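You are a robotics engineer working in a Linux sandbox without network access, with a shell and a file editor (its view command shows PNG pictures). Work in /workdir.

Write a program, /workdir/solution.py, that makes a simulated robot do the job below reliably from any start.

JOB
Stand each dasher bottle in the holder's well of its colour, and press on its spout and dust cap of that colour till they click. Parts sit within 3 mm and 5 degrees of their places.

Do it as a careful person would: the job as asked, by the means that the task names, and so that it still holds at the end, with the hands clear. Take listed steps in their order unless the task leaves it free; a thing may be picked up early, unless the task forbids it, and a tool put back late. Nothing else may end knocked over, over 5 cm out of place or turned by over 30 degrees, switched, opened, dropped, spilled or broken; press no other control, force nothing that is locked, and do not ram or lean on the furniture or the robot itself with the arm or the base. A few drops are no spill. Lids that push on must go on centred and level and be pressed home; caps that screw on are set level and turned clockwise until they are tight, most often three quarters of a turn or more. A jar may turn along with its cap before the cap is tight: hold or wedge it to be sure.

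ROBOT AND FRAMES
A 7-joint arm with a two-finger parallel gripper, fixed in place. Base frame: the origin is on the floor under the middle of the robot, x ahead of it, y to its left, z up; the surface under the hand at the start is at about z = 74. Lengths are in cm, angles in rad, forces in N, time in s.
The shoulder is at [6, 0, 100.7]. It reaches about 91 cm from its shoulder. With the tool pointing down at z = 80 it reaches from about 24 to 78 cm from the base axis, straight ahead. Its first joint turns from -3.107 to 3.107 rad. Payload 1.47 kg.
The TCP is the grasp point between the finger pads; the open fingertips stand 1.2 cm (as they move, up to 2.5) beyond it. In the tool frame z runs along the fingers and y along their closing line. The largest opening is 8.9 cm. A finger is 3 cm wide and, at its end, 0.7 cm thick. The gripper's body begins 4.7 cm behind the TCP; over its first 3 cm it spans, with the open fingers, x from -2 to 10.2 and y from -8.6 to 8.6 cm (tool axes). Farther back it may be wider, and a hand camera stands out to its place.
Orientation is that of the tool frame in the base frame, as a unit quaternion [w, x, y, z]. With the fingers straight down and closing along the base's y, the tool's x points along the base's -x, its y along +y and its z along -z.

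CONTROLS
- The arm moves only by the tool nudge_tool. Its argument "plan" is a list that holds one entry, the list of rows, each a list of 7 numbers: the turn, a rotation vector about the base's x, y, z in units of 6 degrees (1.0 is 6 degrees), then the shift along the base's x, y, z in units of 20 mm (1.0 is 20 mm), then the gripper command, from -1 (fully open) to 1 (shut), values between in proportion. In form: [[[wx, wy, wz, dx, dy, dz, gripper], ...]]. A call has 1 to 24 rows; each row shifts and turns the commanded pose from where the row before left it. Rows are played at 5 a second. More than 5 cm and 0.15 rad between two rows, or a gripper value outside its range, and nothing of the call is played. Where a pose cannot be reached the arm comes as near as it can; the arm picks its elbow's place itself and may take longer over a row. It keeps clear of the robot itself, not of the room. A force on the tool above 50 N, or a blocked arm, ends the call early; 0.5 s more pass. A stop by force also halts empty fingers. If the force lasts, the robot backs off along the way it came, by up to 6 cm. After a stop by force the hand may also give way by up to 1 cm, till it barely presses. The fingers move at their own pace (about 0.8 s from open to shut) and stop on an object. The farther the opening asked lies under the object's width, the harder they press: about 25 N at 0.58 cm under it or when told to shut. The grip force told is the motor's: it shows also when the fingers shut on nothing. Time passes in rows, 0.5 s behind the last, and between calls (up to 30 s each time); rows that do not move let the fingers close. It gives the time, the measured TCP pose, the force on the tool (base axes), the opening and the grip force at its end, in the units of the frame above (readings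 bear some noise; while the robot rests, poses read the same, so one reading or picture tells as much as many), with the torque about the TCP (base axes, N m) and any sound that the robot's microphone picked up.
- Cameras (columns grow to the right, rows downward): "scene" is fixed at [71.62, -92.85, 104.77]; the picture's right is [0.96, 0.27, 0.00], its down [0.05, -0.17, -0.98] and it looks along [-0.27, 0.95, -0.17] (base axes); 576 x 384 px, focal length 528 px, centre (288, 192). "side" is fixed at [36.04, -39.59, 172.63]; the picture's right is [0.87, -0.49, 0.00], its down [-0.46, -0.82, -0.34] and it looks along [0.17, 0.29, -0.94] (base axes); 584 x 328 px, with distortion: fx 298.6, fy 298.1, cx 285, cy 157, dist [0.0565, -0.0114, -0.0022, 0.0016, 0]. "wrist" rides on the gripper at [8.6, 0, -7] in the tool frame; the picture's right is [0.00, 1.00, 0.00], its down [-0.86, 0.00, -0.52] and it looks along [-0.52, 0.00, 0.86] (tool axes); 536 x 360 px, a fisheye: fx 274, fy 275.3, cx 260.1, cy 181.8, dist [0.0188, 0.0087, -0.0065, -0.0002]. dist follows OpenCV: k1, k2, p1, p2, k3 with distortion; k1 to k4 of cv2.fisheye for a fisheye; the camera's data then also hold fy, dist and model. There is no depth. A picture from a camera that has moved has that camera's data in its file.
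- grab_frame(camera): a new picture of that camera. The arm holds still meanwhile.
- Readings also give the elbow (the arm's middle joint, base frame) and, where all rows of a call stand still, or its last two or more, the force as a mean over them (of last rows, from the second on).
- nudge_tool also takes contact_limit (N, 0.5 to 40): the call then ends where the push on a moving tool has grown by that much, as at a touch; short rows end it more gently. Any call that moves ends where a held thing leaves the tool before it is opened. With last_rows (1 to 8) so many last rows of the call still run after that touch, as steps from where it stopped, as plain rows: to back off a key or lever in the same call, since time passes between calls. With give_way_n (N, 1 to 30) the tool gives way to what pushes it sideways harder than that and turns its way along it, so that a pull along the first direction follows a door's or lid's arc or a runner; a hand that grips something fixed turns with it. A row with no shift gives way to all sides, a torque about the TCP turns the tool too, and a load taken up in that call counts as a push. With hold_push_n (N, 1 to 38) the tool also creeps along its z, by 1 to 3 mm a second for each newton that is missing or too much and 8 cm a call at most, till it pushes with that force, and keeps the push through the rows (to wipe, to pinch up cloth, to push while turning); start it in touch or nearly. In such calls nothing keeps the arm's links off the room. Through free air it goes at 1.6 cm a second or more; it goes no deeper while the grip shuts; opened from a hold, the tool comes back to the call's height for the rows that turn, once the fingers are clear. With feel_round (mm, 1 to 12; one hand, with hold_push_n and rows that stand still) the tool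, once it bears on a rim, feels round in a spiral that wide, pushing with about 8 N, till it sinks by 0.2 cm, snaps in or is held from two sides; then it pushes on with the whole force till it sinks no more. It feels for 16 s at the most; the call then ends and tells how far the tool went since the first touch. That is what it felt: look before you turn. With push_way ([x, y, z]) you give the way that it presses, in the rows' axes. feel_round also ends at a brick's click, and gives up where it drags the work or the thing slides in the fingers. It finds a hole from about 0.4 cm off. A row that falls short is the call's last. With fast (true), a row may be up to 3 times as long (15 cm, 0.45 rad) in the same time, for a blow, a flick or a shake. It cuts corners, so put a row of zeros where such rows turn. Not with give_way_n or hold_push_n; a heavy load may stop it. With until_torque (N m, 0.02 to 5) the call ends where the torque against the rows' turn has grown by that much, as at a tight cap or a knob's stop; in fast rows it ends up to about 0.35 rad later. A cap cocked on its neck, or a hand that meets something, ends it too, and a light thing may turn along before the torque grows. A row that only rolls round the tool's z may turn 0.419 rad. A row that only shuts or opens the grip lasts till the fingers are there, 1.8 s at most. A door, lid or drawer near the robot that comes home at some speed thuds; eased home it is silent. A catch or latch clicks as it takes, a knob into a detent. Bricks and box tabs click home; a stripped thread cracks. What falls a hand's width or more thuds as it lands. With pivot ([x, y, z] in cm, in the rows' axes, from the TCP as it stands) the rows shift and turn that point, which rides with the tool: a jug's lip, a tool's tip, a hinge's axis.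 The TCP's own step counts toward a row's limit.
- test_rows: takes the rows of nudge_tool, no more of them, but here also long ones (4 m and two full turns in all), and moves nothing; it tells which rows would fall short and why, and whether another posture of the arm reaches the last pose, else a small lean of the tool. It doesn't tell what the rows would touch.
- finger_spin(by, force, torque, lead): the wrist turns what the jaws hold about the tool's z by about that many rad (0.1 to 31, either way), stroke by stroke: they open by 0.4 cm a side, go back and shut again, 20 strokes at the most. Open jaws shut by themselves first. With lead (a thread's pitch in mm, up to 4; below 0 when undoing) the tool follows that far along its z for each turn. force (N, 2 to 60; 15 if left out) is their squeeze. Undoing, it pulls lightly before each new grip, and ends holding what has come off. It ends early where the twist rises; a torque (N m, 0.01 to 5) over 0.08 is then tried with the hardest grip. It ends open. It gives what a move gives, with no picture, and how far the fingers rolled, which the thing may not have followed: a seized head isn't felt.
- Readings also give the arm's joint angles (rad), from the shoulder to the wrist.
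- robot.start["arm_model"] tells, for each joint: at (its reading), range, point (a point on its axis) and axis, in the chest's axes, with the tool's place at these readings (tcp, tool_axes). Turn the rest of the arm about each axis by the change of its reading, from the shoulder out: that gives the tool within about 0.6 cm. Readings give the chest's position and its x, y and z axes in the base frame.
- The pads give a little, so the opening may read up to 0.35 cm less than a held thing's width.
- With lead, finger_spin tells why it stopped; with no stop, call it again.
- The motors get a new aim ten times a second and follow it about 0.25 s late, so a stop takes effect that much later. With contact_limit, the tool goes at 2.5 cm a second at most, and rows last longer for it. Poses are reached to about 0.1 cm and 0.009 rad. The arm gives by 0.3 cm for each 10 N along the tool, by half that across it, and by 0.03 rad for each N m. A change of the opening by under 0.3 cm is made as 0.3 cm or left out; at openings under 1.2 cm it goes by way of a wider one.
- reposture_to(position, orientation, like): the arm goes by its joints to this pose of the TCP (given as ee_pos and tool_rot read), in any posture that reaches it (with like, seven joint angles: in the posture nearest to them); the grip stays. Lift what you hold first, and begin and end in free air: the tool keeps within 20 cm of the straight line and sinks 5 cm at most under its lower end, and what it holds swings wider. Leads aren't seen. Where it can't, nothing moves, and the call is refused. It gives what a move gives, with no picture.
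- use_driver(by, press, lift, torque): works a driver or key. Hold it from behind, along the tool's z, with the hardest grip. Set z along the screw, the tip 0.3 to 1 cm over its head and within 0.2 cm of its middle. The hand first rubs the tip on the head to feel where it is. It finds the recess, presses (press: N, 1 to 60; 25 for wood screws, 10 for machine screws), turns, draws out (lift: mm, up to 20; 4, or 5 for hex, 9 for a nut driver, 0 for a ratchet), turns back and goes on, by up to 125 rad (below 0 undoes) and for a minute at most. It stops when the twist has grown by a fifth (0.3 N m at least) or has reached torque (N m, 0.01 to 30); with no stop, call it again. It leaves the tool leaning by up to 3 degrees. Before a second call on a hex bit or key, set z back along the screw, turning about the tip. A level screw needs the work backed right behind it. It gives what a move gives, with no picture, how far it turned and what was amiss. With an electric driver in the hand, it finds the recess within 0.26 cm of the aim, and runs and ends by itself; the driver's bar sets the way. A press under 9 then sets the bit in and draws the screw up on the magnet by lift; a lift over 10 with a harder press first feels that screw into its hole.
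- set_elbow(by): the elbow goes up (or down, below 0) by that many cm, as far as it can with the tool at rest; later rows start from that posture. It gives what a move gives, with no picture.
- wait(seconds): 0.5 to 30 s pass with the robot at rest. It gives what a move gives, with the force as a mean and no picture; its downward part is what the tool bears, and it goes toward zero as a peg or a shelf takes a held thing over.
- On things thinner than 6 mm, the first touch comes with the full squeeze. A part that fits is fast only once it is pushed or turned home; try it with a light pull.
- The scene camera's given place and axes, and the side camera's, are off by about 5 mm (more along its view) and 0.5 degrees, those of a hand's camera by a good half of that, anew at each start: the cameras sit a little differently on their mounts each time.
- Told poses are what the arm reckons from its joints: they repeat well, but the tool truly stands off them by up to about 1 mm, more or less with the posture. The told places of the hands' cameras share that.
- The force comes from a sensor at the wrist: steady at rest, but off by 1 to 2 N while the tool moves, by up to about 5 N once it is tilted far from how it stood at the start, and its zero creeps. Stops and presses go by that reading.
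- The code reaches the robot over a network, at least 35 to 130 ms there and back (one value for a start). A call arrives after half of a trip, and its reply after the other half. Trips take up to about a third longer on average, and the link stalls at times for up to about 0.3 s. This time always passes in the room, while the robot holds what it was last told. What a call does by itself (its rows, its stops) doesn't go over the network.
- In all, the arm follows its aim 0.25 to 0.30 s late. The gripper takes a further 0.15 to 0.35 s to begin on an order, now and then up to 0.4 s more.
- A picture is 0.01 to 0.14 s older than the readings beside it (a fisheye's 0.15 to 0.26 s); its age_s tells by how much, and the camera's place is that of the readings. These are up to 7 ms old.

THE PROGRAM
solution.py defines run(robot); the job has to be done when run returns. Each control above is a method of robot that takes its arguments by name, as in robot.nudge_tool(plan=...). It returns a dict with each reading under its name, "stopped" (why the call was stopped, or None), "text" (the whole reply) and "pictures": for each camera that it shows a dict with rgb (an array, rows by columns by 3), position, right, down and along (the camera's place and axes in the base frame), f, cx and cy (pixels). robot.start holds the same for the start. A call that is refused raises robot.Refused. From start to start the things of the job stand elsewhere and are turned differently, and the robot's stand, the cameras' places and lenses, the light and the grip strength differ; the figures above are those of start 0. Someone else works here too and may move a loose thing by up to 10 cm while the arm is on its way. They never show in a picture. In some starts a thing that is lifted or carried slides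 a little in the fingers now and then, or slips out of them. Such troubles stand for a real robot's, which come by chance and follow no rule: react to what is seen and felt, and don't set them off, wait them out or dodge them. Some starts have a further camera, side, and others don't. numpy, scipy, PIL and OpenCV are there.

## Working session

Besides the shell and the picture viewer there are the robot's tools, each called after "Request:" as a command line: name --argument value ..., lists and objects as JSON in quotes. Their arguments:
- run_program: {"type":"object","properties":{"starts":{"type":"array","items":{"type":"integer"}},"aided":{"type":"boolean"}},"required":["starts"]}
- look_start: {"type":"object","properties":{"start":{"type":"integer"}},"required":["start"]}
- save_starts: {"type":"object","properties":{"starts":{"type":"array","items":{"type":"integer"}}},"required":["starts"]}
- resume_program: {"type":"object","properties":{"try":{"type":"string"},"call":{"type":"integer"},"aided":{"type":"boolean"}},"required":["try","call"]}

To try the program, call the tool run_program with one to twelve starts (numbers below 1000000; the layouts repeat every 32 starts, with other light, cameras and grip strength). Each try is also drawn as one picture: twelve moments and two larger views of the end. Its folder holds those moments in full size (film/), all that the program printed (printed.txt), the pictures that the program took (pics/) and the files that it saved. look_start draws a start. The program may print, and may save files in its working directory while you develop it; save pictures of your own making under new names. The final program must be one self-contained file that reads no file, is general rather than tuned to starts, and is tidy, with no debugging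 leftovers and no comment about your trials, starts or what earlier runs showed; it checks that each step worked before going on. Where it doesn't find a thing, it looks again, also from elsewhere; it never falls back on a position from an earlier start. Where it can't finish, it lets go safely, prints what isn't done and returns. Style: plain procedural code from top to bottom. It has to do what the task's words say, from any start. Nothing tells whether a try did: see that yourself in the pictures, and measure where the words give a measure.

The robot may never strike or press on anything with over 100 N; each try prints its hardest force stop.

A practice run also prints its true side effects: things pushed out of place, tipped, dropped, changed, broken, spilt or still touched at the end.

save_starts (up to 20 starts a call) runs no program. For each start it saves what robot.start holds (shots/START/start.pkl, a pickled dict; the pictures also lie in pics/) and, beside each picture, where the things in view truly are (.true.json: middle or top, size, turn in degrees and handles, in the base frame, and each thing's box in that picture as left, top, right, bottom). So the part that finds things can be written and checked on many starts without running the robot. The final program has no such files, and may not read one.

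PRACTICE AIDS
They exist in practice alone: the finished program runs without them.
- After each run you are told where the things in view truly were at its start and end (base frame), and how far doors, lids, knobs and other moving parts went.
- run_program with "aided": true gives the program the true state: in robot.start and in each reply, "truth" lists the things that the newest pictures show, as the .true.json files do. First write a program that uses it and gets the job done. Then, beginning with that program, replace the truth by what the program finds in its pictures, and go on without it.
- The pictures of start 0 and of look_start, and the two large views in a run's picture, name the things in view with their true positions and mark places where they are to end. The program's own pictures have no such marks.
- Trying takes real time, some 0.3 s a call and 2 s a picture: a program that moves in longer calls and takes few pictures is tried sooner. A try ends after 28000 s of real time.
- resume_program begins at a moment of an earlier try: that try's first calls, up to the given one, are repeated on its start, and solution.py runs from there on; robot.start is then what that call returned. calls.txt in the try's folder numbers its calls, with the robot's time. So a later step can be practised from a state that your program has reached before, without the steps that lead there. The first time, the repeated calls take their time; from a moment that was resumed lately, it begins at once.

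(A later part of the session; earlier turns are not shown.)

```bash
cd /workdir && cat src/p5.py
```

```text
# ---------------------------------------------------------------- planning

def slanted_holds(kind):
    """Holds across a thing, from over its top or from its side."""
    for (slant, height, width), flip in product(GRIPS[kind], (1, -1)):
        s, c = np.sin(np.radians(slant)), np.cos(np.radians(slant))
        axis, side = np.array([flip * s, 0, -c]), np.array([-flip * c, 0, -s])
        short = 1.5 * abs(c) - GRIP_DEPTH[kind] if slant > 45 else 0
        yield SimpleNamespace(base=fingertip(width) * UP - height * axis - short * side, axis=axis, side=side,
                              label=f'slant {flip * slant}',  #DBG
                              width=width, slack=0, fits=slant <= 75 and width > 1, tight=False,
                              cost=(min(slant / 100, abs(slant - 60) / 30) if slant <= 75 else 0.3) + (width < 1))


def tight_holds(kind):
    """Holds on a lying thing that need little room or reach: leaning, askew, off the middle of the pads, or endwise."""
    for (site, width, turn, cost), lean, across, flip in product(
            PINCHES[kind], np.radians([0, 15, -15, 30, -30, 42, -42, 55, -55]), (0, 0.55, -0.55, 1.05, -1.05), (0, 180)):
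        axis, _, down = (rot_y(-lean) @ rot_z(np.radians(turn + flip))).T
        by_faces = turn == 90 and width < LENGTH[kind]
        inside = -0.85 if by_faces else (GRIP_DEPTH[kind] - 1.5 * abs(np.sin(lean)) - across * np.sin(lean)) / np.cos(lean)
        base = np.array([across, 0, fingertip(width) - inside]) - site * axis
        points = thing_points(kind, base, axis) - fingertip(width) * UP
        spare = 2 * abs(points[(abs(points[:, 0]) < 1.7) & (points[:, 2] < 0.2), 1]).max(initial=width / 2) - width
        slack = spare if 0 < abs(turn) < 45 else 0
        off = width / 2 * abs(np.cos(np.radians(turn))) if turn > 45 else 0
        if abs(lean) < 0.6 if by_faces else inside > 0.3 + off * abs(np.sin(lean)) and abs(across) + off < 1.25 and spare - slack < 0.45:
            yield SimpleNamespace(base=base, axis=axis, side=-down, width=width + slack, slack=slack, fits=False, tight=True,
                                  label=f'site {site} turn {turn + flip} lean {np.degrees(lean):.0f} across {across}',  #DBG
                                  cost=cost + abs(across) / 2 + abs(lean) / 3)


@lru_cache(maxsize=None)
def holds(kind):
    """Ways to hold a thing: its base, its axis and its side that faces the hand, all in the tool frame, the best first.

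    Those that `fit` can bring it to its place. The others only serve to move it, the `tight` ones only if it lies.
    """
    return sorted([*slanted_holds(kind), *tight_holds(kind)], key=lambda hold: hold.cost)


def frame_of(axis, side):
    third = unit(np.cross(axis, side))
    return np.stack([axis, np.cross(third, axis), third], 1)


def pose_for(hold, base, axis, side):
    """The pose at which a thing held so has that base and axis, with the hand on that side and the fingers off the table."""
    rot = frame_of(axis, side) @ frame_of(hold.axis, hold.side).T
    tips = hand_points(hold.width)[0][:20] @ rot.T
    position = base - rot @ hold.base
    return position + max(0, TABLE + 0.2 - (position + tips)[:, 2].min()) * UP, rot


def sides_of(axis, count):
    return rot_z(np.arange(count) * 2 * np.pi / count)[:, :, 0] if abs(axis[2]) > 0.8 else [UP]


def room(job, pose, opening, things):
    """How much room the hand has at a pose beyond the gaps that it is to keep; below zero it does not fit."""
    points, keep = hand_points(opening)
    points = pose[0] + points @ pose[1].T
    return (distance(job, points, things) - keep).min() if (points[:, 2] - keep).min() > TABLE else -1


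def effort(job, pose, opening, things):
    """The cost of coming down to a pose and working there, or infinity if that cannot be done."""
    gap = room(job, pose, opening, things)
    above = posture(raised(pose, max(10, TABLE + 18 - pose[0][2]))) if gap > 0 else None
    below = posture(pose) if above is not None else None
    if below is None or unlikeness(below, above) > 1 or arm_gap(job, np.stack([above, below]), things) < 1.2:
        return np.inf
    return max(strain(above), strain(below)) + 3 * ramp(gap, 1.0, 0) ** 2


def ways_to_take(job, thing, things, fitting=False):
    """The good ways to take a thing from among the other `things`, one for each hold; the easiest first."""
    ways = []
    for hold in holds(thing.kind):
        if (fitting and not hold.fits) or (hold.tight and stands(thing)) or (thing.axis[2] < 0.8 and hold.axis[2] < -0.8):
            continue
        if not fitting and sum(way.cost < hold.cost + 0.8 for way in ways) >= 3:
            break
        options = []
        for side in sides_of(thing.axis, 12):
            for spare in (1.8, 0.9):
                cost = effort(job, pose_for(hold, thing.base, thing.axis, side), hold.width + spare, things) + hold.cost
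                cost += 0.7 * (spare < 1) + sum(1 + (h is hold) for h, s in thing.failed if min(h.axis @ hold.axis, s @ side) > 0.9)
                options.append(SimpleNamespace(hold=hold, side=side, opening=hold.width + spare, cost=cost, spot=None))
                if cost < hold.cost + 0.7:
                    break
        ways.append(min(options, key=lambda way: way.cost))
    return sorted((way for way in ways if way.cost < np.inf), key=lambda way: way.cost)


def neighbours(job, thing):
    """The things that the hand has to keep clear of while it fits this one."""
    return [t for t in located(job, but=thing) if not (t.home and t.colour == thing.colour)]


def ways_to_fit(job, thing, hold, joints):
    """Costs and sides of the ways to stand a thing held so in its place, coming from a posture; the easiest first."""
    ways = []
    for side in sides_of(UP, 24):
        pose = pose_for(hold, seat(job, thing), UP, side)
        cost = effort(job, pose, hold.width + 1.4, neighbours(job, thing))
        if cost < np.inf:
            ways.append((cost + 0.15 * unlikeness(posture(pose), joints), side))
    return sorted(ways, key=lambda way: way[0])


def plan_fitting(job, thing):
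    """A way to take a thing with which it can be brought to its place in one go."""
    best = None
    for way in ways_to_take(job, thing, neighbours(job, thing), fitting=True):
        if best and way.cost > best.cost:
            break
        fits = ways_to_fit(job, thing, way.hold, posture(pose_for(way.hold, thing.base, thing.axis, way.side)))
        way.cost += fits[0][0] if fits else np.inf
        if way.cost < (best.cost if best else np.inf):
            best = way
    return best


def finished_bottles(job):
    """The room that the bottles take once they stand in their wells with spouts and caps on."""
    return [SimpleNamespace(kind=kind, base=well_floor(job, colour) + height * UP, axis=UP)
            for colour in COLOURS for kind, height in (("bottle", 0), ("spout", 8.9), ("dust cap", 11.9))]


def plan_spot(job, thing, hold, here, upright):
    """A free spot on the table at which a thing held so can be set down, and from which it is easy to fit."""
    others = located(job, but=thing)
    later = [t for t in others if LENGTH[t.kind] <= LENGTH[thing.kind]] + finished_bottles(job)
    drawbacks = (abs(norm(job.spots - SHOULDER) - 58) / 8 - np.minimum(distance(job, job.spots + UP, others), 5)
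                 + edge_risk(job, job.spots) / 4 + norm(job.spots - here) / 25)
    next_holds = [h for h in holds(thing.kind) if h.fits and (h.axis[2] < -0.8) == upright][:2]
    best = SimpleNamespace(cost=np.inf)
    for i in np.argsort(drawbacks)[:60]:
        drawback = (drawbacks[i] - drawbacks.min()) / 2
        if best.cost < drawback + 0.4:
            break
        for heading in np.arange(12) * np.pi / 6:
            base, axis, side = (job.spots[i], UP, rot_z(heading)[:, 0]) if upright else (*lying(thing.kind, job.spots[i], heading), UP)
            if distance(job, thing_points(thing.kind, base, axis), others).min() < 1:
                continue
            cost = drawback + min(effort(job, pose_for(h, base, axis, side), h.width + 3, later) for h in next_holds)
            if cost < best.cost:
                cost += effort(job, pose_for(hold, base, axis, side), hold.width + 1.4, others)
            if cost < best.cost:
                best = SimpleNamespace(base=base, axis=axis, side=side, cost=cost)
    return best if best.cost < np.inf else None


def plan_shifting(job, thing):
    """A way to take a thing and a better spot to set it down at."""
    for way in ways_to_take(job, thing, located(job, but=thing))[:4]:
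        way.spot = plan_spot(job, thing, way.hold, thing.base, upright=thing.axis[2] > 0.8 or thing.kind == "bottle")
        if way.spot:
            return way
    return None
```

```bash
cd /workdir && cat src/p6.py; cat src/dev.py; cat c1.py; cat d.py
```

```text
# ---------------------------------------------------------------- handling

def survey(job, pics=()):
    """Finds the loose things anew, and looks from other places as long as one is missing."""
    pics = list(pics)
    for shift in (0, 7, -7):
        if shift or not pics:
            pics += look_round(job, shift)
        find_block(job, pics)
        find_things(job, pics)
        report(job, 'survey')  #DBG
        if len(located(job)) == len(job.things):
            break
    job.just_surveyed = True


def seems_gone(job, thing, pic):
    """Whether a thing's place is in plain view and shows nothing of its colour."""
    low, high = SECTIONS[thing.kind][0][:2]
    pixels = project(pic, thing.base + np.linspace(low, high, 9)[1:-1, None] * thing.axis)[None]
    dbg('   gone?', thing.colour, thing.kind, sample(unhidden(job, pic, thing, middle(thing)), pixels).min(), sample(pic.maps[thing.colour], pixels).mean(), level=2)  #DBG
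    return sample(unhidden(job, pic, thing, middle(thing)), pixels).min() > 0.99 and sample(pic.maps[thing.colour], pixels).mean() < 0.15


def inspect(job, thing):
    """Looks at a thing from close by and corrects its place. False if it or a thing near it is not where it was."""
    centre = middle(thing)
    offset = 13 * unit((SHOULDER - centre) * [1, 1, 0]) + 3 * UP if stands(thing) else 0
    pic = look_from(job, np.append(centre[:2], TABLE + 31) + offset, centre)
    if pic is None:
        return True
    seen = refit(job, thing, pic)
    if seen.match < LEAST_MATCH[thing.kind] + 0.1:
        seen = max(seen, best_fit(job, thing, centre, [pic]), key=lambda f: f.match + 0.12 * (f is seen))
    compare('inspect', thing, seen)  #DBG
    if seen.match < LEAST_MATCH[thing.kind]:
        return False
    thing.base, thing.axis = seen.base, seen.axis
    return not any(seems_gone(job, t, pic) for t in located(job) if not t.home and norm(middle(t) - centre) < 22)


def come_down(job, thing, way):
    """Brings the open fingers round a thing, with a last look on the way. Tells whether they got there."""
    set_opening(job, way.opening)
    pose = pose_for(way.hold, thing.base, thing.axis, way.side)
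    if not (travel(job, raised(pose, 10)) and move(job, raised(pose, 6), step=0.5, contact_limit=5)):
        return False
    pic = take_picture(job)
    seen = refit(job, thing, pic)
    compare('hover', thing, seen)  #DBG
    if seen.match > 0.8 * LEAST_MATCH[thing.kind] and seen.axis @ thing.axis > 0.9:
        trust = 0.5 + 0.5 * ramp(norm(middle(seen) - middle(thing)), 0.4, 0.8)
        thing.base, thing.axis = thing.base + trust * (seen.base - thing.base), unit(thing.axis + trust * (seen.axis - thing.axis))
    elif thing.kind != "bottle" or seems_gone(job, thing, pic):
        return False
    pose = pose_for(way.hold, thing.base, thing.axis, way.side)
    move(job, raised(pose, 6), pose, step=0.5, contact_limit=5)
    return norm(job.pose[0] - pose[0]) < 0.45


def take(job, thing, way):
    """Grips a thing and lifts it. Tells whether it is held."""
    if come_down(job, thing, way):
        set_opening(job, 0)
        if -0.45 - way.hold.slack < job.reading["opening"] - way.hold.width < 0.45:
            job.hold = SimpleNamespace(**vars(way.hold))
            job.hold.base = np.where([True, False, True], (thing.base - job.pose[0]) @ job.pose[1], way.hold.base)
            job.held, thing.base = thing, None
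        else:
            set_opening(job, way.opening)
    move(job, raised(job.pose, 4), step=1)
    return job.held is thing


def let_go(job, base, axis):
    """Opens the fingers, notes where the thing now is and draws the hand up."""
    thing, job.held = job.held, None
    thing.base, thing.axis = base, axis
    set_opening(job, job.hold.width + 1.4)
    move(job, raised(job.pose, 6), step=1)


def set_down(job, spot):
    """Lowers the held thing till the table bears it, and lets go. It stays held if it meets anything sooner."""
    pose = pose_for(job.hold, spot.base, spot.axis, spot.side)
    if travel(job, raised(pose, 4)):
        move(job, raised(pose, -0.8), step=0.25, contact_limit=3)
        if job.held and job.pose[0][2] < pose[0][2] + 2:
            let_go(job, spot.base, spot.axis)


def feel_for_seat(job, target, side):
    """Lowers the held thing at `target` and then at places round it, till it goes in."""
    kind, across = job.held.kind, np.cross(UP, side)
    offsets = sorted(((a + b % 2 / 2) * 0.38 * side + b * 0.33 * across for a, b in product(range(-3, 4), repeat=2)),
                     key=lambda offset: norm(offset) + 0.7 * abs(offset @ across))
    for offset in offsets[:17]:
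        pose = pose_for(job.hold, target + offset, UP, side)
        move(job, raised(pose, job.aim[0][2] - pose[0][2]), raised(pose, -0.8), step=0.25, contact_limit=4)
        height = job.pose[0][2] - pose[0][2]
        if job.held: compare(f'tap {offset} height {height:.2f}', job.held, SimpleNamespace(base=job.pose[0] + job.pose[1] @ job.hold.base, axis=UP, match=0, shown=0))  #DBG
        if not job.held or not job.reading["stopped"] or height > RIM_HEIGHT[kind] + 1.5:
            return False
        if height < ENTERED_HEIGHT[kind] or job.clicked:
            return True
        if not move(job, raised(job.pose, 0.9)):
            return False
    return False


def press_home(job):
    """Presses the held part down, harder each time, till it clicks."""
    for force in (12, 20, 30):
        if job.held and not job.clicked:
            move(job, raised(job.pose, -1.5), step=0.1, contact_limit=force)
    return job.clicked


def bring_home(job):
    """Puts the held thing in its place and lets go. It stays held if that does not work."""
    thing, target = job.held, seat(job, job.held)
    for _, side in ways_to_fit(job, thing, job.hold, np.array(job.reading["joint angles"])):
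        if travel(job, pose_for(job.hold, target + (RIM_HEIGHT[thing.kind] + 2.5) * UP, UP, side)):
            job.clicked = False
            if feel_for_seat(job, target, side) and (thing.kind == "bottle" or press_home(job)) and job.held:
                off = (job.pose[0] + job.pose[1] @ job.hold.base - well_floor(job, thing.colour)) * [1, 1, 0]
                let_go(job, np.append(well_floor(job, thing.colour)[:2], target[2]) + min(norm(off), 0.2) * unit(off), UP)
                thing.home = True
            elif job.held:
                move(job, raised(job.pose, RIM_HEIGHT[thing.kind] + 2.5), step=1)
            return
        if not job.held:
            return


# ---------------------------------------------------------------- the job

def fills_well(job, thing, colour):
    return norm((middle(thing) - well_floor(job, colour))[:2]) < 4.5 and middle(thing)[2] < TABLE + 9 and \
        box_distance(job.fittings["holder"], np.append(middle(thing)[:2], TABLE + 1)) < 0


def is_due(job, thing):
    """Whether a thing's place is ready for it."""
    return seat(job, thing) is not None and not (
        thing.kind == "bottle" and any(fills_well(job, t, thing.colour) for t in located(job, but=thing) if not t.home))


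def gets_shut_in(job, thing):
    """Whether a part is hard to get at once the bottles are finished, and easier now."""
    later = min((way.cost for way in ways_to_take(job, thing, finished_bottles(job))), default=np.inf)
    return later > 3 and any(way.cost < later - 0.7 for way in ways_to_take(job, thing, located(job, but=thing)))


def plan(job, thing):
    """How to bring a thing to its place or, if that cannot be done from where it is, to a better spot."""
    way = plan_fitting(job, thing) if is_due(job, thing) else None
    return way if way and (way.cost < DIRECT_COST or thing.tries > 2) else plan_shifting(job, thing) or way


def next_thing(job):
    """The thing to handle next: first those that are in the way or would be shut in, then kind by kind, the easiest first."""
    loose = [t for t in located(job) if not t.home and t.tries < 8]
    first = [t for t in loose if any(fills_well(job, t, c) for c in COLOURS) and not (t.kind == "bottle" and is_due(job, t))]
    for thing in first + [t for t in loose if t.kind != "bottle" and gets_shut_in(job, t)]:
        if plan(job, thing):
            return thing
    for kind in SECTIONS:
        due = [t for t in loose if t.kind == kind and is_due(job, t)]
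        direct = [(way.cost, i) for i, way in enumerate(plan_fitting(job, t) for t in due) if way and way.cost < DIRECT_COST]
        if direct:
            return due[min(direct)[1]]
        crowding = [t for t in loose if t.kind != kind and any(norm(middle(t) - middle(d)) < 7 for d in due)]
        for thing in due + crowding:
            if plan(job, thing):
                return thing
    return None


def handle(job, thing):
    """One attempt at a thing. Tells whether all things are still known to be where they are thought to be."""
    thing.tries += 1
    trusted, job.just_surveyed = job.just_surveyed, False
    if not inspect(job, thing) and not trusted:
        return False
    way = plan(job, thing)
    dbg('PLAN', thing.colour, thing.kind, show_way(way), level=0)  #DBG
    if way is None:
        return True
    origin = SimpleNamespace(base=thing.base, axis=thing.axis, side=way.side)
    if not take(job, thing, way):
        dbg('TAKE FAILED', level=0)  #DBG
        thing.failed.append((way.hold, way.side))
        return False
    if way.spot is None:
        bring_home(job)
    if job.held and way.spot is None:
        dbg('FIT FAILED', level=0)  #DBG
        thing.failed.append((way.hold, way.side))
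        way.spot = plan_spot(job, thing, job.hold, origin.base, upright=origin.axis[2] > 0.8 or thing.kind == "bottle")
    for spot in (way.spot, origin):
        if job.held and spot:
            set_down(job, spot)
    if job.held:
        move(job, raised(job.pose, TABLE - job.pose[0][2]), step=0.5, contact_limit=4)
    if job.held:
        let_go(job, None, None)
    return thing.base is not None


def set_up(job):
    """Finds the holder, calibrates the camera on its rings and maps the work place. Tells whether that worked."""
    move(job, (np.append(job.pose[0][:2], TABLE + 40), job.pose[1]))
    if not find_holder(job):
        return False
    job.floor = TABLE + 12.5
    job.fittings["board"] = leaning_board(by_holder(job, 0, 23, 0), job.place[3])
    pics = look_round(job)
    close = [look_from(job, by_holder(job, along, -6, 31), by_holder(job, along / 2, 0, 3), turn) for along, turn in ((-8, 1.2), (8, -1.2))]
    job.place, job.correction = fit_rings(pics + [pic for pic in close if pic], job.place, job.correction)
    dbg('rings', job.place, job.correction[:3], np.degrees(job.correction[3:]))  #DBG
    job.fittings["holder"] = standing_box(job.place, HOLDER_HALF)
    find_board(job, pics)
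    find_table(job, pics)
    survey(job, pics)
    return True


def run(robot):
    things = [SimpleNamespace(kind=kind, colour=colour, base=None, axis=None, home=False, tries=0, failed=[])
              for kind in SECTIONS for colour in COLOURS]
    job = SimpleNamespace(robot=robot, things=things, fittings={}, held=None, clicked=False, grip=-1.0,
                          correction=np.zeros(6), floor=TABLE + 30, table=None)
    job.robot = Spy(robot); DEV.job = job  #DBG
    note(job, robot.start)
    job.aim = job.pose
    if set_up(job):
        while thing := next_thing(job):
            if not handle(job, thing):
                survey(job)
        dbg('FINAL LOOK', len(DEV.log), level=0); look_round(job)  #DBG
        move(job, raised(job.pose, 8))
    left = [f"{t.colour} {t.kind}" for t in things if not t.home]
    print("Not done: " + ", ".join(left) if left else "All bottles stand in their wells with spouts and dust caps on.")
    finish(job)  #DBG


import sys, pickle, time, builtins, copy
np.set_printoptions(precision=2, suppress=True, linewidth=200)
DEV = SimpleNamespace(log=[], truth={}, job=None, t0=time.time(), calls=0, surveys=0, events=[])
def dbg(*a, level=1):
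    a = [round(float(x), 2) if isinstance(x, (float, np.floating)) else x for x in a]
    t = DEV.job.reading.get('time') if DEV.job is not None and hasattr(DEV.job, 'reading') else 0
    with open('out.txt', 'a') as f: builtins.print(f'{level}[{DEV.calls}|{t:.0f}]', *a, file=f)
def tname(t): return f"{t.colour} {'dasher bottle' if t.kind=='bottle' else t.kind}"
def compare(tag, thing, f):
    T = DEV.truth.get(tname(thing)); c = f.base + f.axis * LENGTH[thing.kind] / 2
    if DEV.log and tag.split()[0] in ('inspect', 'hover', 'hold'): DEV.log[-1]['tag'] = (tag.split()[0], [t is thing for t in DEV.job.things].index(True))
    dbg(tag, thing.colour, thing.kind, 'match', f.match, 'shown', f.shown, 'at', c, 'tilt', round(np.degrees(np.arccos(np.clip(f.axis[2], -1, 1)))), *(('ERR', c - T['centre'], 'truetilt', T['tilt']) if T else ()))
def report(job, tag):
    DEV.surveys += 1
    out = []
    for t in job.things:
        if t.home: continue
        T = DEV.truth.get(tname(t))
        out.append(t.colour[0] + t.kind[0] + ':' + ('MISSING' if t.base is None else f"{t.match:.2f}" + (f"e{norm(t.base + t.axis * LENGTH[t.kind] / 2 - T['centre']):.1f}" if T else '')).replace('0.', '.'))
    dbg(tag.upper(), *out, level=0)
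def show_way(w):
    if w is None: return '---'
    return f"{getattr(w.hold, 'label', np.degrees(np.arctan2(w.hold.axis[0], -w.hold.axis[2])).round())} w={w.hold.width} open={w.opening:.1f} cost={w.cost:.1f}" + (f" SHIFT to {w.spot.base} cost {w.spot.cost:.1f}" if w.spot else '')
class Spy:
    def __init__(s, r): s.r = r; s.Refused = r.Refused; s.start = r.start; s.keep(r.start)
    def keep(s, out):
        for t in out.get('truth') or []:
            old = DEV.truth.get(t['name']); job = DEV.job
            if old and job and norm(np.array(old['centre']) - t['centre']) > 0.6 and not (job.held and tname(job.held) == t['name']):
                dbg('TRUTH MOVED', t['name'], old['centre'], '->', t['centre'], 'tilt', t.get('tilt'), level=0)
            DEV.truth[t['name']] = t
    def __getattr__(s, name):
        def call(**kw):
            DEV.calls += 1
            out = getattr(s.r, name)(**kw); s.keep(out); job = DEV.job
            if job and job.held and 'ee_pos' in out and 'truth' in out and tname(job.held) in [t['name'] for t in out['truth']]:
                R = Rotation.from_quat(np.roll(out['tool_rot'], -1)).as_matrix(); T = DEV.truth[tname(job.held)]
                rel = (np.array(T['centre']) - out['ee_pos']) @ R - (job.hold.base + job.hold.axis * LENGTH[job.held.kind] / 2)
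                dt = T['tilt'] - np.degrees(np.arccos(np.clip((R @ job.hold.axis)[2], -1, 1)))
                last = getattr(job.hold, 'rel', (0 * rel, 0))
                if norm(rel - last[0]) > 0.25 or abs(dt - last[1]) > 5: dbg('IN HAND', tname(job.held), 'offset(tool)', rel, 'dtilt', round(dt), 'z', out['ee_pos'][2], name, level=0); job.hold.rel = (rel, dt)
            if name == 'grab_frame':
                cam = kw['camera']; fr = dict(out['pictures'][cam]); fr['png'] = cv2.imencode('.png', fr.pop('rgb'))[1]
                state = copy.deepcopy({k: v for k, v in vars(job).items() if k not in ('robot', 'reading')})
                DEV.log.append(dict(frame=fr, pose=job.pose, opening=job.reading['opening'], truth=list(DEV.truth.values()), call=DEV.calls, cam=cam, state=state))
                dbg('PIC', len(DEV.log) - 1)
            elif name != 'wait' or out.get('heard'):
                odd = {k: str(out[k])[:60] for k in out if k not in ('text', 'truth', 'pictures', 'chest position', 'chest axes', 'elbow', 'joint angles', "joints allow a turn about the tool's z of", 'time', 'tool_rot', 'ft_torque', 'mean force', 'ee_pos', 'wrist_force', 'opening', 'finger_force') and out[k] is not None and not k.startswith('stopped in')}
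                if 'as much as was asked' in str(out.get('stopped')): odd['stopped'] = 'CONTACT'
                elif out.get('stopped'): odd['stopped'] = out['stopped']
                dbg('   .', name[:5], {k: v for k, v in kw.items() if k not in ('plan', 'position', 'orientation', 'like')} or '', out['ee_pos'], 'F', out['wrist_force'], 'w', out['opening'], out['finger_force'], odd or '', level=0 if odd.get('stopped', 'CONTACT') != 'CONTACT' or odd.get('heard', 'snap') != 'snap' else 2)
            return out
        return call
def finish(job):
    pickle.dump(DEV.log, open('log.pkl', 'wb'))
    dbg('END real', round(time.time() - DEV.t0), 'surveys', DEV.surveys, 'pics', len(DEV.log), 'tries', [t.tries for t in job.things], 'left', [tname(t) for t in job.things if not t.home], level=0)
from d import *
s=module('p1','p2','p3','p4','p5','p6')
def top_map(job,top,pics):
    h={'bottle':10.0,'spout':2.6,'dust cap':3.0}[top.kind]
    grid=s.plan_grid(top.base+h*s.UP,s.rot_z(job.place[3]),(5.5,5.5),0.15)
    return grid,cv2.GaussianBlur(s.plan_view([(p,p.free) for p in pics],top.colour,grid),(0,0),2.5)
rows=[]
for run,sel in [('013_start12',None)]+[(f'014_start{i}',-5) for i in (2,5,6,7,9,13,16,19)]+[('014_start7',2),('014_start13',2)]:
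    L=load(run)
    if sel is None: L=[l for l in L if 366<l['call']<=383]
    elif sel==2: 
        c={'014_start7':263,'014_start13':212}[run]; L=[l for l in L if c<l['call']][:5]
    else: L=L[-5:]
    job,_,T=restore(s,L[-1]); pics=[restore(s,l)[1] for l in L]; row=[];txt=''
    for c in s.COLOURS:
        top=[t for t in job.things if t.home and t.colour==c][-1]
        grid,m=top_map(job,top,pics)
        w=np.clip(m-0.9*m.max(),0,None); p=(grid*w[...,None]).sum((0,1))/w.sum()
        tr=np.array(T[tname(top)]['centre'])
        txt+=f"{top.kind[0]} {m.max():.2f} off {np.linalg.norm((p-top.base)[:2]):.2f} e{np.linalg.norm((p-tr)[:2]):.2f} | "
        row.append(cv2.resize(np.uint8(m*255),(120,120)))
    print(run,len(pics),txt); rows.append(np.vstack(row))
cv2.imwrite('v/top.png',np.hstack(rows))
import numpy as np, pickle, glob, cv2, sys, time
from types import SimpleNamespace
from mont import mont
def module(*parts):
    import types
    m=types.ModuleType('s'); m.__dict__['dbg']=lambda *a:None
    for p in parts: exec(compile(open(f'/workdir/src/{p}.py').read(),f'src/{p}.py','exec'),m.__dict__)
    return m
np.set_printoptions(precision=2,suppress=True,linewidth=200)
SET=[0,1,3,4,8,10,11,12,14,15,17,18]
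def logof(i): return pickle.load(open(glob.glob(f'/workdir/runs/00[89]_start{i}/log.pkl')[0],'rb'))
def newjob(s):
    return SimpleNamespace(fittings={},held=None,correction=np.zeros(6),things=[SimpleNamespace(kind=k,colour=c,base=None,axis=None,home=False,tries=0,failed=[]) for k in s.SECTIONS for c in s.COLOURS])
def setup(s,i,L=None):
    L=L or logof(i)
    up=lambda l,c=np.zeros(6): s.unpack(l['frame'],l['pose'],l['opening'],c)
    job=newjob(s)
    m,place=s.spot_row([up(l) for l in L[:2]],s.COLOURS,s.plan_grid(np.array([35,10,77.6]),np.eye(3),(60,80),0.4),2.8,6.8)
    sv=[up(l) for l in L[2:7]]
    job.place,job.correction=s.fit_rings(sv,place,job.correction)
    job.fittings['holder']=s.standing_box(job.place,s.HOLDER_HALF)
    T={}
    for l in L: T.update({t['name']:t for t in l['truth'] or []})
    return job,sv,{l['tag']:up(l,job.correction) for l in L if l.get('tag') not in (None,'survey')},T
def tname(t): return f"{t.colour} {'dasher bottle' if t.kind=='bottle' else t.kind}"
def centre(s,f): return f.base+f.axis*s.LENGTH[f.kind]/2
def board(s,job,v=23):
    f=s.rot_z(job.place[3])@s.rot_about([-s.BOARD_LEAN,0,0])
    job.fittings['board']=SimpleNamespace(centre=s.by_holder(job,0,v,0)+f@[0,15,15],frame=f,half=np.array([40,15,15.5]))
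    job.fittings['block']=SimpleNamespace(centre=s.by_holder(job,0,-9.3,1.3),frame=s.rot_z(job.place[3]),half=s.BLOCK_HALF)
def draw(s,pic,f,half=None,mask=None,size=240):
    P,n,t=s.outline(f.kind,f.base,f.axis,pic); uv=s.project(pic,P)
    c=((uv.max(0)+uv.min(0))/2).astype(int); half=half or int(np.ptp(uv,axis=0).max()*0.65+4)
    z=size/2/half
    M=np.array([[z,0,size/2-c[0]*z],[0,z,size/2-c[1]*z]])
    src=pic.rgb[:,:,::-1].copy()
    if mask is not None: src=np.uint8(src*(0.6+0.4*mask[...,None])+(1-mask[...,None])*[50,50,0])
    im=cv2.warpAffine(src,M,(size,size),flags=cv2.INTER_CUBIC)
    for q,k in zip(uv,t): cv2.circle(im,tuple((M@[*q,1]).round().astype(int)),1,(255,255,255) if k<2 else (0,255,255),-1)
    return im
def load(run):
    L=pickle.load(open(f'/workdir/runs/{run}/log.pkl','rb'))
    for l in L:
        if 'png' in l['frame']: l['frame']['rgb']=cv2.imdecode(l['frame'].pop('png'),1)
    return L
def restore(s,l):
    job=SimpleNamespace(**l['state']); pic=s.unpack(l['frame'],l['pose'],l['opening'],job.correction)
    return job,pic,{t['name']:t for t in l['truth']}
```

```bash
cd /workdir && cat sim.py && (time python3 sim.py 5 -v 1 2>&1 | cut -c1-220 | tail -40)
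```

```text
"""offline kinematic simulation of planner + motion on true layouts"""
from d import *
import json, copy
from scipy.spatial.transform import Rotation
s=module('p1','p2','p3','p4','p5','p6')
norm,unit,UP=s.norm,s.unit,s.UP
VERB=False
def show_way(w):
    if w is None: return '---'
    return f"{w.hold.label} w={w.hold.width} open={w.opening:.1f} cost={w.cost:.1f}" + (f" SHIFT to {w.spot.base} cost {w.spot.cost:.1f}" if w.spot else '')
s.show_way=show_way; s.compare=lambda *a:None
def dbg(*a,level=1):
    if VERB>level: print('  ',*a)
    if level==0 and a[0]!='PLAN': EV.append(' '.join(map(str,a))[:80])
    if a[0]=='route' and level==0: pass
    if a[0]=='PLAN' and ('SHIFT' in a[3] or a[3]=='---'): EV.append(f"{a[1][0]}{a[2][0]}:{a[3].split(' w=')[0]}|{a[3].split('cost=')[-1][:3]}")
    if a[0]=='route' and level: HT.append(a[2][1].max())
s.dbg=dbg
class Fake:
    class Refused(Exception): pass
    def __init__(f,job):
        f.job=job; f.pose=(np.array([41.7,0,114.]),s.tool_frame(0.,0.)); f.q=s.posture(f.pose); f.w=8.88; f.rows=0; f.worst=9
    def reply(f,stopped=None,**k):
        return dict(ee_pos=f.pose[0].copy(),tool_rot=np.roll(Rotation.from_matrix(f.pose[1]).as_quat(),1),opening=f.w,stopped=stopped,heard=None,**{'joint angles':f.q},**k)
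    def nudge_tool(f,plan,contact_limit=None):
        job=f.job
        for r in plan[0]:
            f.rows+=1
            p=(f.pose[0]+2*np.array(r[3:6]),s.rot_about(np.radians(6)*np.array(r[:3]))@f.pose[1])
            q=s.posture(p,f.q)
            if q is None or s.unlikeness(q,f.q)>1: EV.append('OUT OF REACH'); VERB and print('   OOR',f.q,'->',q,p[0]); return f.reply(**{'out of reach':1})
            f.pose,f.q=p,q
            f.w=(1-r[6])/2*8.88
            if r[6]>0.99: f.w=f.width
            if contact_limit and job.held and f.stop is not None and p[0][2]<f.stop: return f.reply('contact')
            pts=p[0]+s.hand_points(round(f.w,2))[0]@p[1].T
            oth=[t for t in s.located(job) if t is not f.cur and not (t.home and t.colour==f.cur.colour)]
            g=min(s.distance(job,pts,oth).min(),pts[:,2].min()-74)
            if g<0: EV.append(f'HIT {g:.1f}'); VERB and print('   HIT',g,p[0],s.hand_points(round(f.w,2))[0][s.distance(job,pts,oth).argmin()],[(t.colour,t.kind) for t in oth if s.thing_distance(t,pts).min()<0],[n for n,b in job.fittings.items() if s.box_distance(b,pts).min()<0])
        return f.reply()
    def reposture_to(f,position,orientation,like):
        f.pose=(np.array(position),Rotation.from_quat(np.roll(orientation,-1)).as_matrix()); f.q=np.array(like); return f.reply()
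    def wait(f,seconds): return f.reply()
def patch():
    s.take_picture=lambda job:'pic'
    s.refit=lambda job,t,pic:SimpleNamespace(kind=t.kind,base=t.base,axis=t.axis,match=0.7)
    s.seems_gone=lambda *a:False
    s.survey=lambda job,pics=():EV.append('SURVEY')
    s.feel_for_seat=lambda job,target,side: s.move(job,s.pose_for(job.hold,target,UP,side))
    s.press_home=lambda job:True
    take=s.take; sd=s.set_down; ins=s.inspect
    def take2(job,t,way): job.robot.width=way.hold.width; job.robot.stop=None; return take(job,t,way)
    def sd2(job,spot): job.robot.stop=s.pose_for(job.hold,spot.base,spot.axis,spot.side)[0][2]; sd(job,spot); job.robot.stop=None
    def ins2(job,t): job.robot.cur=t; return ins(job,t)
    s.take,s.set_down,s.inspect=take2,sd2,ins2
patch()
def simulate(job):
    global EV,HT
    EV=[];HT=[]; job.robot=Fake(job); job.clicked=False; job.grip=-1.; job.floor=86.5; job.just_surveyed=True; job.held=None
    s.note(job,job.robot.reply()); job.aim=job.pose; n=0; t0=time.time()
    while t:=s.next_thing(job):
        n+=1
        if not s.handle(job,t): s.survey(job)
    return dict(n=n,left=[t.colour+' '+t.kind for t in job.things if not t.home],ev=EV,top=np.round([np.mean(HT),max(HT)]),rows=job.robot.rows,t=round(time.time()-t0))
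if __name__=='__main__':
    a=sys.argv[1:]
    if a[0]=='-v': VERB=int(a[1]); a=a[2:]
    for i in map(int,a):
        job,T=pickle.load(open(f'/tmp/job{i}.pkl','rb'))
        print(f'{i:2d}',*simulate(job).values(),flush=True)
 5 19 [] ['rs:slant 105|0.5', 'rd:site 1.8 turn 90 lean 42 across -1.05|1.9', 'bd:slant 105|0.3', 'pd:slant -105|0.3'] [92. 97.] 1269 34
Traceback (most recent call last):
  File "/workdir/sim.py", line 68, in <module>
    for i in map(int,a):
             ~~~^^^^^^^
ValueError: invalid literal for int() with base 10: '-v'
real	0m34.503s
user	0m34.658s
sys	0m0.044s
```

View /workdir/start0/pics/000_scene.png

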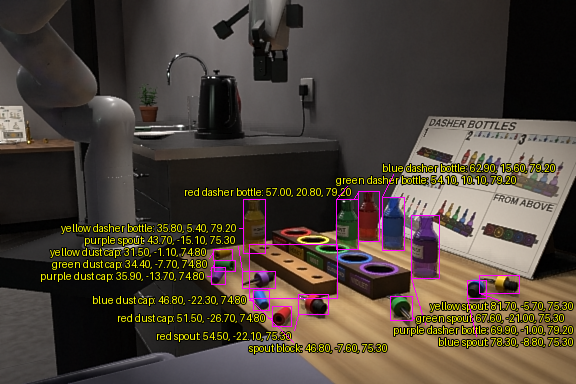

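```bash
cd /workdir && grep -H "SLIPPED OUT" runs/*/out.txt | cut -c1-140; grep -H "TRUTH MOVED" runs/014*/out.txt | cut -c1-180 | head -30; cat src/x1.py src/x2.py src/x3.py; cat mkx2.py; ls runs
```

```text
runs/010_start0/out.txt:1[646|1162] SLIPPED OUT green dust cap
runs/011_start3/out.txt:1[63|112] SLIPPED OUT red bottle
runs/011_start4/out.txt:1[108|195] SLIPPED OUT blue bottle
runs/013_start12/out.txt:1[366|780] SLIPPED OUT purple dust cap
runs/014_start13/out.txt:1[212|404] SLIPPED OUT blue spout
runs/014_start7/out.txt:1[263|511] SLIPPED OUT red spout
runs/014_start16/out.txt:0[272|520] TRUTH MOVED blue spout [60.5, 9.9, 75.3] -> [59.9, 9.5, 75.3] tilt 91
runs/014_start5/out.txt:0[299|568] TRUTH MOVED blue spout [55.3, 37.7, 86.9] -> [55.3, 36.9, 86.9] tilt 0
runs/014_start7/out.txt:0[264|511] TRUTH MOVED red spout [42.5, 47.7, 75.3] -> [41.0, 47.8, 75.3] tilt 91
def run(robot):
    job = SimpleNamespace(robot=Spy(robot), fittings={}, things=[], held=None, clicked=False, grip=-1.0, correction=np.zeros(6), floor=TABLE + 30)
    DEV.job = job
    note(job, robot.start); job.aim = job.pose
    move(job, (np.array([*job.aim[0][:2], 114.0]), job.aim[1]))
    if not find_holder(job):
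        print('no holder'); dump(); return
    n = len(DEV.log)
    job.floor = TABLE + 14
    f = rot_z(job.place[3]) @ rot_about([-BOARD_LEAN, 0, 0])
    job.fittings['board'] = SimpleNamespace(centre=by_holder(job, 0, 23, 0) + f @ [0, 5, 15], frame=f, half=np.array([30, 5, 15.5]))
    pics = survey(job)
    for l in DEV.log[n:]: l['tag'] = 'survey'
    place, job.correction, count = fit_rings(pics, job.place, job.correction)
    dbg('rings', place, job.correction[:3], np.degrees(job.correction[3:]), count)
    set_holder(job, place)
    names = [k for k in DEV.truth if 'spout' in k[-5:] or 'cap' in k or k.endswith('bottle')]
    for k in sorted(names, key=lambda k: bearing(DEV.truth[k]['centre'])):
        c = np.array(DEV.truth[k]['centre'])
        if look_from(job, np.array([c[0], c[1], TABLE + 30]), c): DEV.log[-1]['tag'] = k
    dump()

PAIRS = [([1.26, -0.24, 0.0, 2.54, 0.28, 0.56, 2.45], [0.59, 0.81, 0.08, 1.24, 0.94, 1.97, -2.25]), ([0.26, 0.62, 0.13, 1.17, 0.49, 1.79, -2.24], [0.9, 0.38, -0.03, 1.67, -0.65, 1.41, 2.13]), ([0.26, 0.63, 0.13, 1.24, 0.48, 1.72, -2.27], [0.91, 0.34, -0.03, 1.57, -0.63, 1.53, 2.05]), ([0.15, 0.38, 0.04, 1.66, 0.21, 1.36, 0.67], [0.15, 0.67, 0.12, 1.48, 0.98, 1.82, -2.27]), ([0.3, 0.76, 0.03, 1.08, 0.29, 1.44, 1.11], [0.15, 0.62, 0.12, 1.47, 1.0, 1.85, -2.23]), ([0.3, 0.76, 0.03, 1.0, 0.28, 1.52, 1.13], [0.19, 0.66, 0.06, 1.48, 1.01, 1.83, -2.28]), ([-0.05, 0.69, 0.01, 1.21, 0.26, 1.77, 0.46], [1.5, 0.07, -0.14, 2.51, 1.24, -0.74, -0.62]), ([0.65, 0.61, -0.02, 1.4, -0.6, 1.28, -1.21], [0.43, 0.51, -0.15, 1.95, -1.84, -1.2, 0.75]), ([0.63, -0.04, 0.02, 2.25, -0.42, 0.92, -1.46], [1.58, 0.68, -0.08, 1.39, -1.06, 1.82, 2.18]), ([0.64, -0.07, 0.03, 2.2, -0.39, 1.0, -1.5], [1.59, 0.72, -0.09, 1.4, -1.04, 1.79, 2.23]), ([0.34, 0.8, 0.0,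 1.01, -0.09, 1.92, -0.15], [0.84, 0.04, 0.03, 2.29, -1.12, -0.42, 0.85]), ([0.34, 0.79, 0.01, 1.02, -0.09, 1.92, -0.15], [1.25, -0.09, 0.0, 2.19, 1.64, 0.05, -1.67]), ([1.57, -0.3, 0.06, 2.55, -0.65, 1.09, -1.04], [1.29, 0.28, 0.05, 2.05, 1.66, -0.88, -0.98]), ([1.57, -0.35, 0.07, 2.51, -0.62, 1.17, -1.1], [1.3, 0.38, 0.04, 2.15, 1.49, -0.88, -0.71]), ([-0.55, 0.32, 0.32, 1.81, 2.6, -0.61, 0.8], [0.56, 0.08, 0.1, 2.02, -0.78, 1.78, 2.38]), ([-0.58, 0.29, 0.35, 1.75, 2.65, -0.68, 0.73], [0.21, 0.72, 0.02, 1.14, 0.1, 1.8, 0.23]), ([-0.58, 0.29, 0.36, 1.75, 2.65, -0.68, 0.73], [0.58, -0.0, -1.01, 2.39, -0.45, 0.27, -2.5]), ([-0.58, 0.29, 0.36, 1.75, 2.65, -0.68, 0.73], [-0.31, -0.06, -0.11, 2.36, -0.38, 0.36, -2.57]), ([-0.31, 1.03, 0.14, 0.81, 0.6, 1.17, 1.65], [0.57, 0.43, -0.03, 1.52, -0.57, 1.59, -0.92]), ([-0.31, 1.02, 0.14, 0.81, 0.6, 1.17, 1.65], [0.57, 0.42, -0.02, 1.46, -0.58, 1.66, -0.96]), ([-0.39, 0.14, -0.02, 2.06, -0.41, 0.85, -1.71], [0.76, 0.54, -0.25, 1.57, -0.55, 2.18, 2.53]), ([-0.39, 0.14, -0.02, 2.06, -0.41, 0.85, -1.71], [0.72, 0.5, -0.19, 1.54, -0.59, 2.25, 2.5])]
def run(robot):
    job = SimpleNamespace(robot=Spy(robot), fittings={}, things=[], held=None, clicked=False, grip=-1.0, correction=np.zeros(6), floor=TABLE + 30)
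    DEV.job = job
    note(job, robot.start); job.aim = job.pose
    move(job, (np.array([*job.aim[0][:2], 114.0]), job.aim[1]))
    J = lambda: np.array(job.reading['joint angles'])
    qh = np.array([-0.5, 0, 0, 1.6, 0, 1.5, 0]); home = forward(qh)[:2]
    for a, b in PAIRS:
        a, b = np.array(a), np.array(b); d = -0.9 - (a[0] + b[0]) / 2; a[0] += d; b[0] += d
        dbg('PAIR', a, b, level=0)
        swing(job, home, qh)
        if not swing(job, forward(a)[:2], a): continue
        dbg('  at a', J() - a, level=0)
        if swing(job, forward(b)[:2], b):
            dbg('  swing ok', J() - b, level=0)
            swing(job, home, qh); swing(job, forward(a)[:2], a)
        tcp, rot, _, _ = forward(np.linspace(J(), b, 47)); rows = []; last = job.aim
        for p, r in zip(tcp[1:], rot[1:]):
            rows.append([*(Rotation.from_matrix(r @ last[1].T).as_rotvec() / np.radians(6)).tolist(), *((p - last[0]) / 2).tolist(), -1.0]); last = (p, r)
        try:
            for k in (0, 23): note(job, job.robot.nudge_tool(plan=[rows[k:k + 23]]))
        except job.robot.Refused as e: dbg(e, level=0)
        job.aim = job.pose
        dbg('  rows', norm(job.pose[0] - tcp[-1]), norm(Rotation.from_matrix(job.pose[1] @ rot[-1].T).as_rotvec()), J() - b, 'elbow', job.reading['elbow'], level=0)


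def run(robot):
    job = SimpleNamespace(robot=robot, things=[], fittings={}, held=None, clicked=False, grip=-1.0, correction=np.zeros(6), floor=TABLE + 16, table=None)
    DEV.job = job
    note(job, robot.start); job.aim = job.pose
    out = []
    for pos, head, tilt in (((80, -10, 96), -0.13, 0.73), ((70, -15, 96), 0.9, 0.6), ((62, -15, 96), -1.4, 0.9), ((55, -20, 96), 0, 0.5)):
        if swing(job, (np.array(pos, float), tool_frame(head, tilt))):
            note(job, robot.wait(seconds=0.6))
            out.append((job.reading["joint angles"], job.pose, robot.grab_frame(camera="scene")["pictures"]["scene"]))
    pickle.dump(out, open('arm.pkl', 'wb'))
import re,glob,numpy as np
P={}
for i in (1,10,4,32):
    seen=set(); P[i]=[]
    for line in open(f'runs/011_start{i}/out.txt'):
        if 'REFUSED' in line:
            a,b=[np.array(x.split(),float) for x in re.findall(r'\[([^\]]*)\]',line)[1:3]]
            k=tuple(a.round())+tuple(b.round())
            if k not in seen: seen.add(k); P[i].append((a.tolist(),b.tolist()))
open('src/x2.py','w').write(f'''
PAIRS = {P[1]+P[10]+P[4]+P[32]}
def run(robot):
    job = SimpleNamespace(robot=Spy(robot), fittings={{}}, things=[], held=None, clicked=False, grip=-1.0, correction=np.zeros(6), floor=TABLE + 30)
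    DEV.job = job
    note(job, robot.start); job.aim = job.pose
    move(job, (np.array([*job.aim[0][:2], 114.0]), job.aim[1]))
    J = lambda: np.array(job.reading['joint angles'])
    qh = np.array([-0.5, 0, 0, 1.6, 0, 1.5, 0]); home = forward(qh)[:2]
    for a, b in PAIRS:
        a, b = np.array(a), np.array(b); d = -0.9 - (a[0] + b[0]) / 2; a[0] += d; b[0] += d
        dbg('PAIR', a, b, level=0)
        swing(job, home, qh)
        if not swing(job, forward(a)[:2], a): continue
        dbg('  at a', J() - a, level=0)
        if swing(job, forward(b)[:2], b):
            dbg('  swing ok', J() - b, level=0)
            swing(job, home, qh); swing(job, forward(a)[:2], a)
        tcp, rot, _, _ = forward(np.linspace(J(), b, 47)); rows = []; last = job.aim
        for p, r in zip(tcp[1:], rot[1:]):
            rows.append([*(Rotation.from_matrix(r @ last[1].T).as_rotvec() / np.radians(6)).tolist(), *((p - last[0]) / 2).tolist(), -1.0]); last = (p, r)
        try:
            for k in (0, 23): note(job, job.robot.nudge_tool(plan=[rows[k:k + 23]]))
        except job.robot.Refused as e: dbg(e, level=0)
        job.aim = job.pose
        dbg('  rows', norm(job.pose[0] - tcp[-1]), norm(Rotation.from_matrix(job.pose[1] @ rot[-1].T).as_rotvec()), J() - b, 'elbow', job.reading['elbow'], level=0)
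''')
print({k:len(v) for k,v in P.items()})
003_start0
004_start0
004_start1
004_start3
004_start4
005_start0
006_start0
007_start0
008_start0
008_start12
009_start1
009_start10
009_start11
009_start14
009_start15
009_start17
009_start18
009_start3
009_start4
009_start8
010_start0
011_start1
011_start10
011_start17
011_start3
011_start32
011_start4
012_start1
013_start11
013_start12
013_start14
013_start15
014_start13
014_start16
014_start19
014_start2
014_start5
014_start6
014_start7
014_start9
015_start0
```

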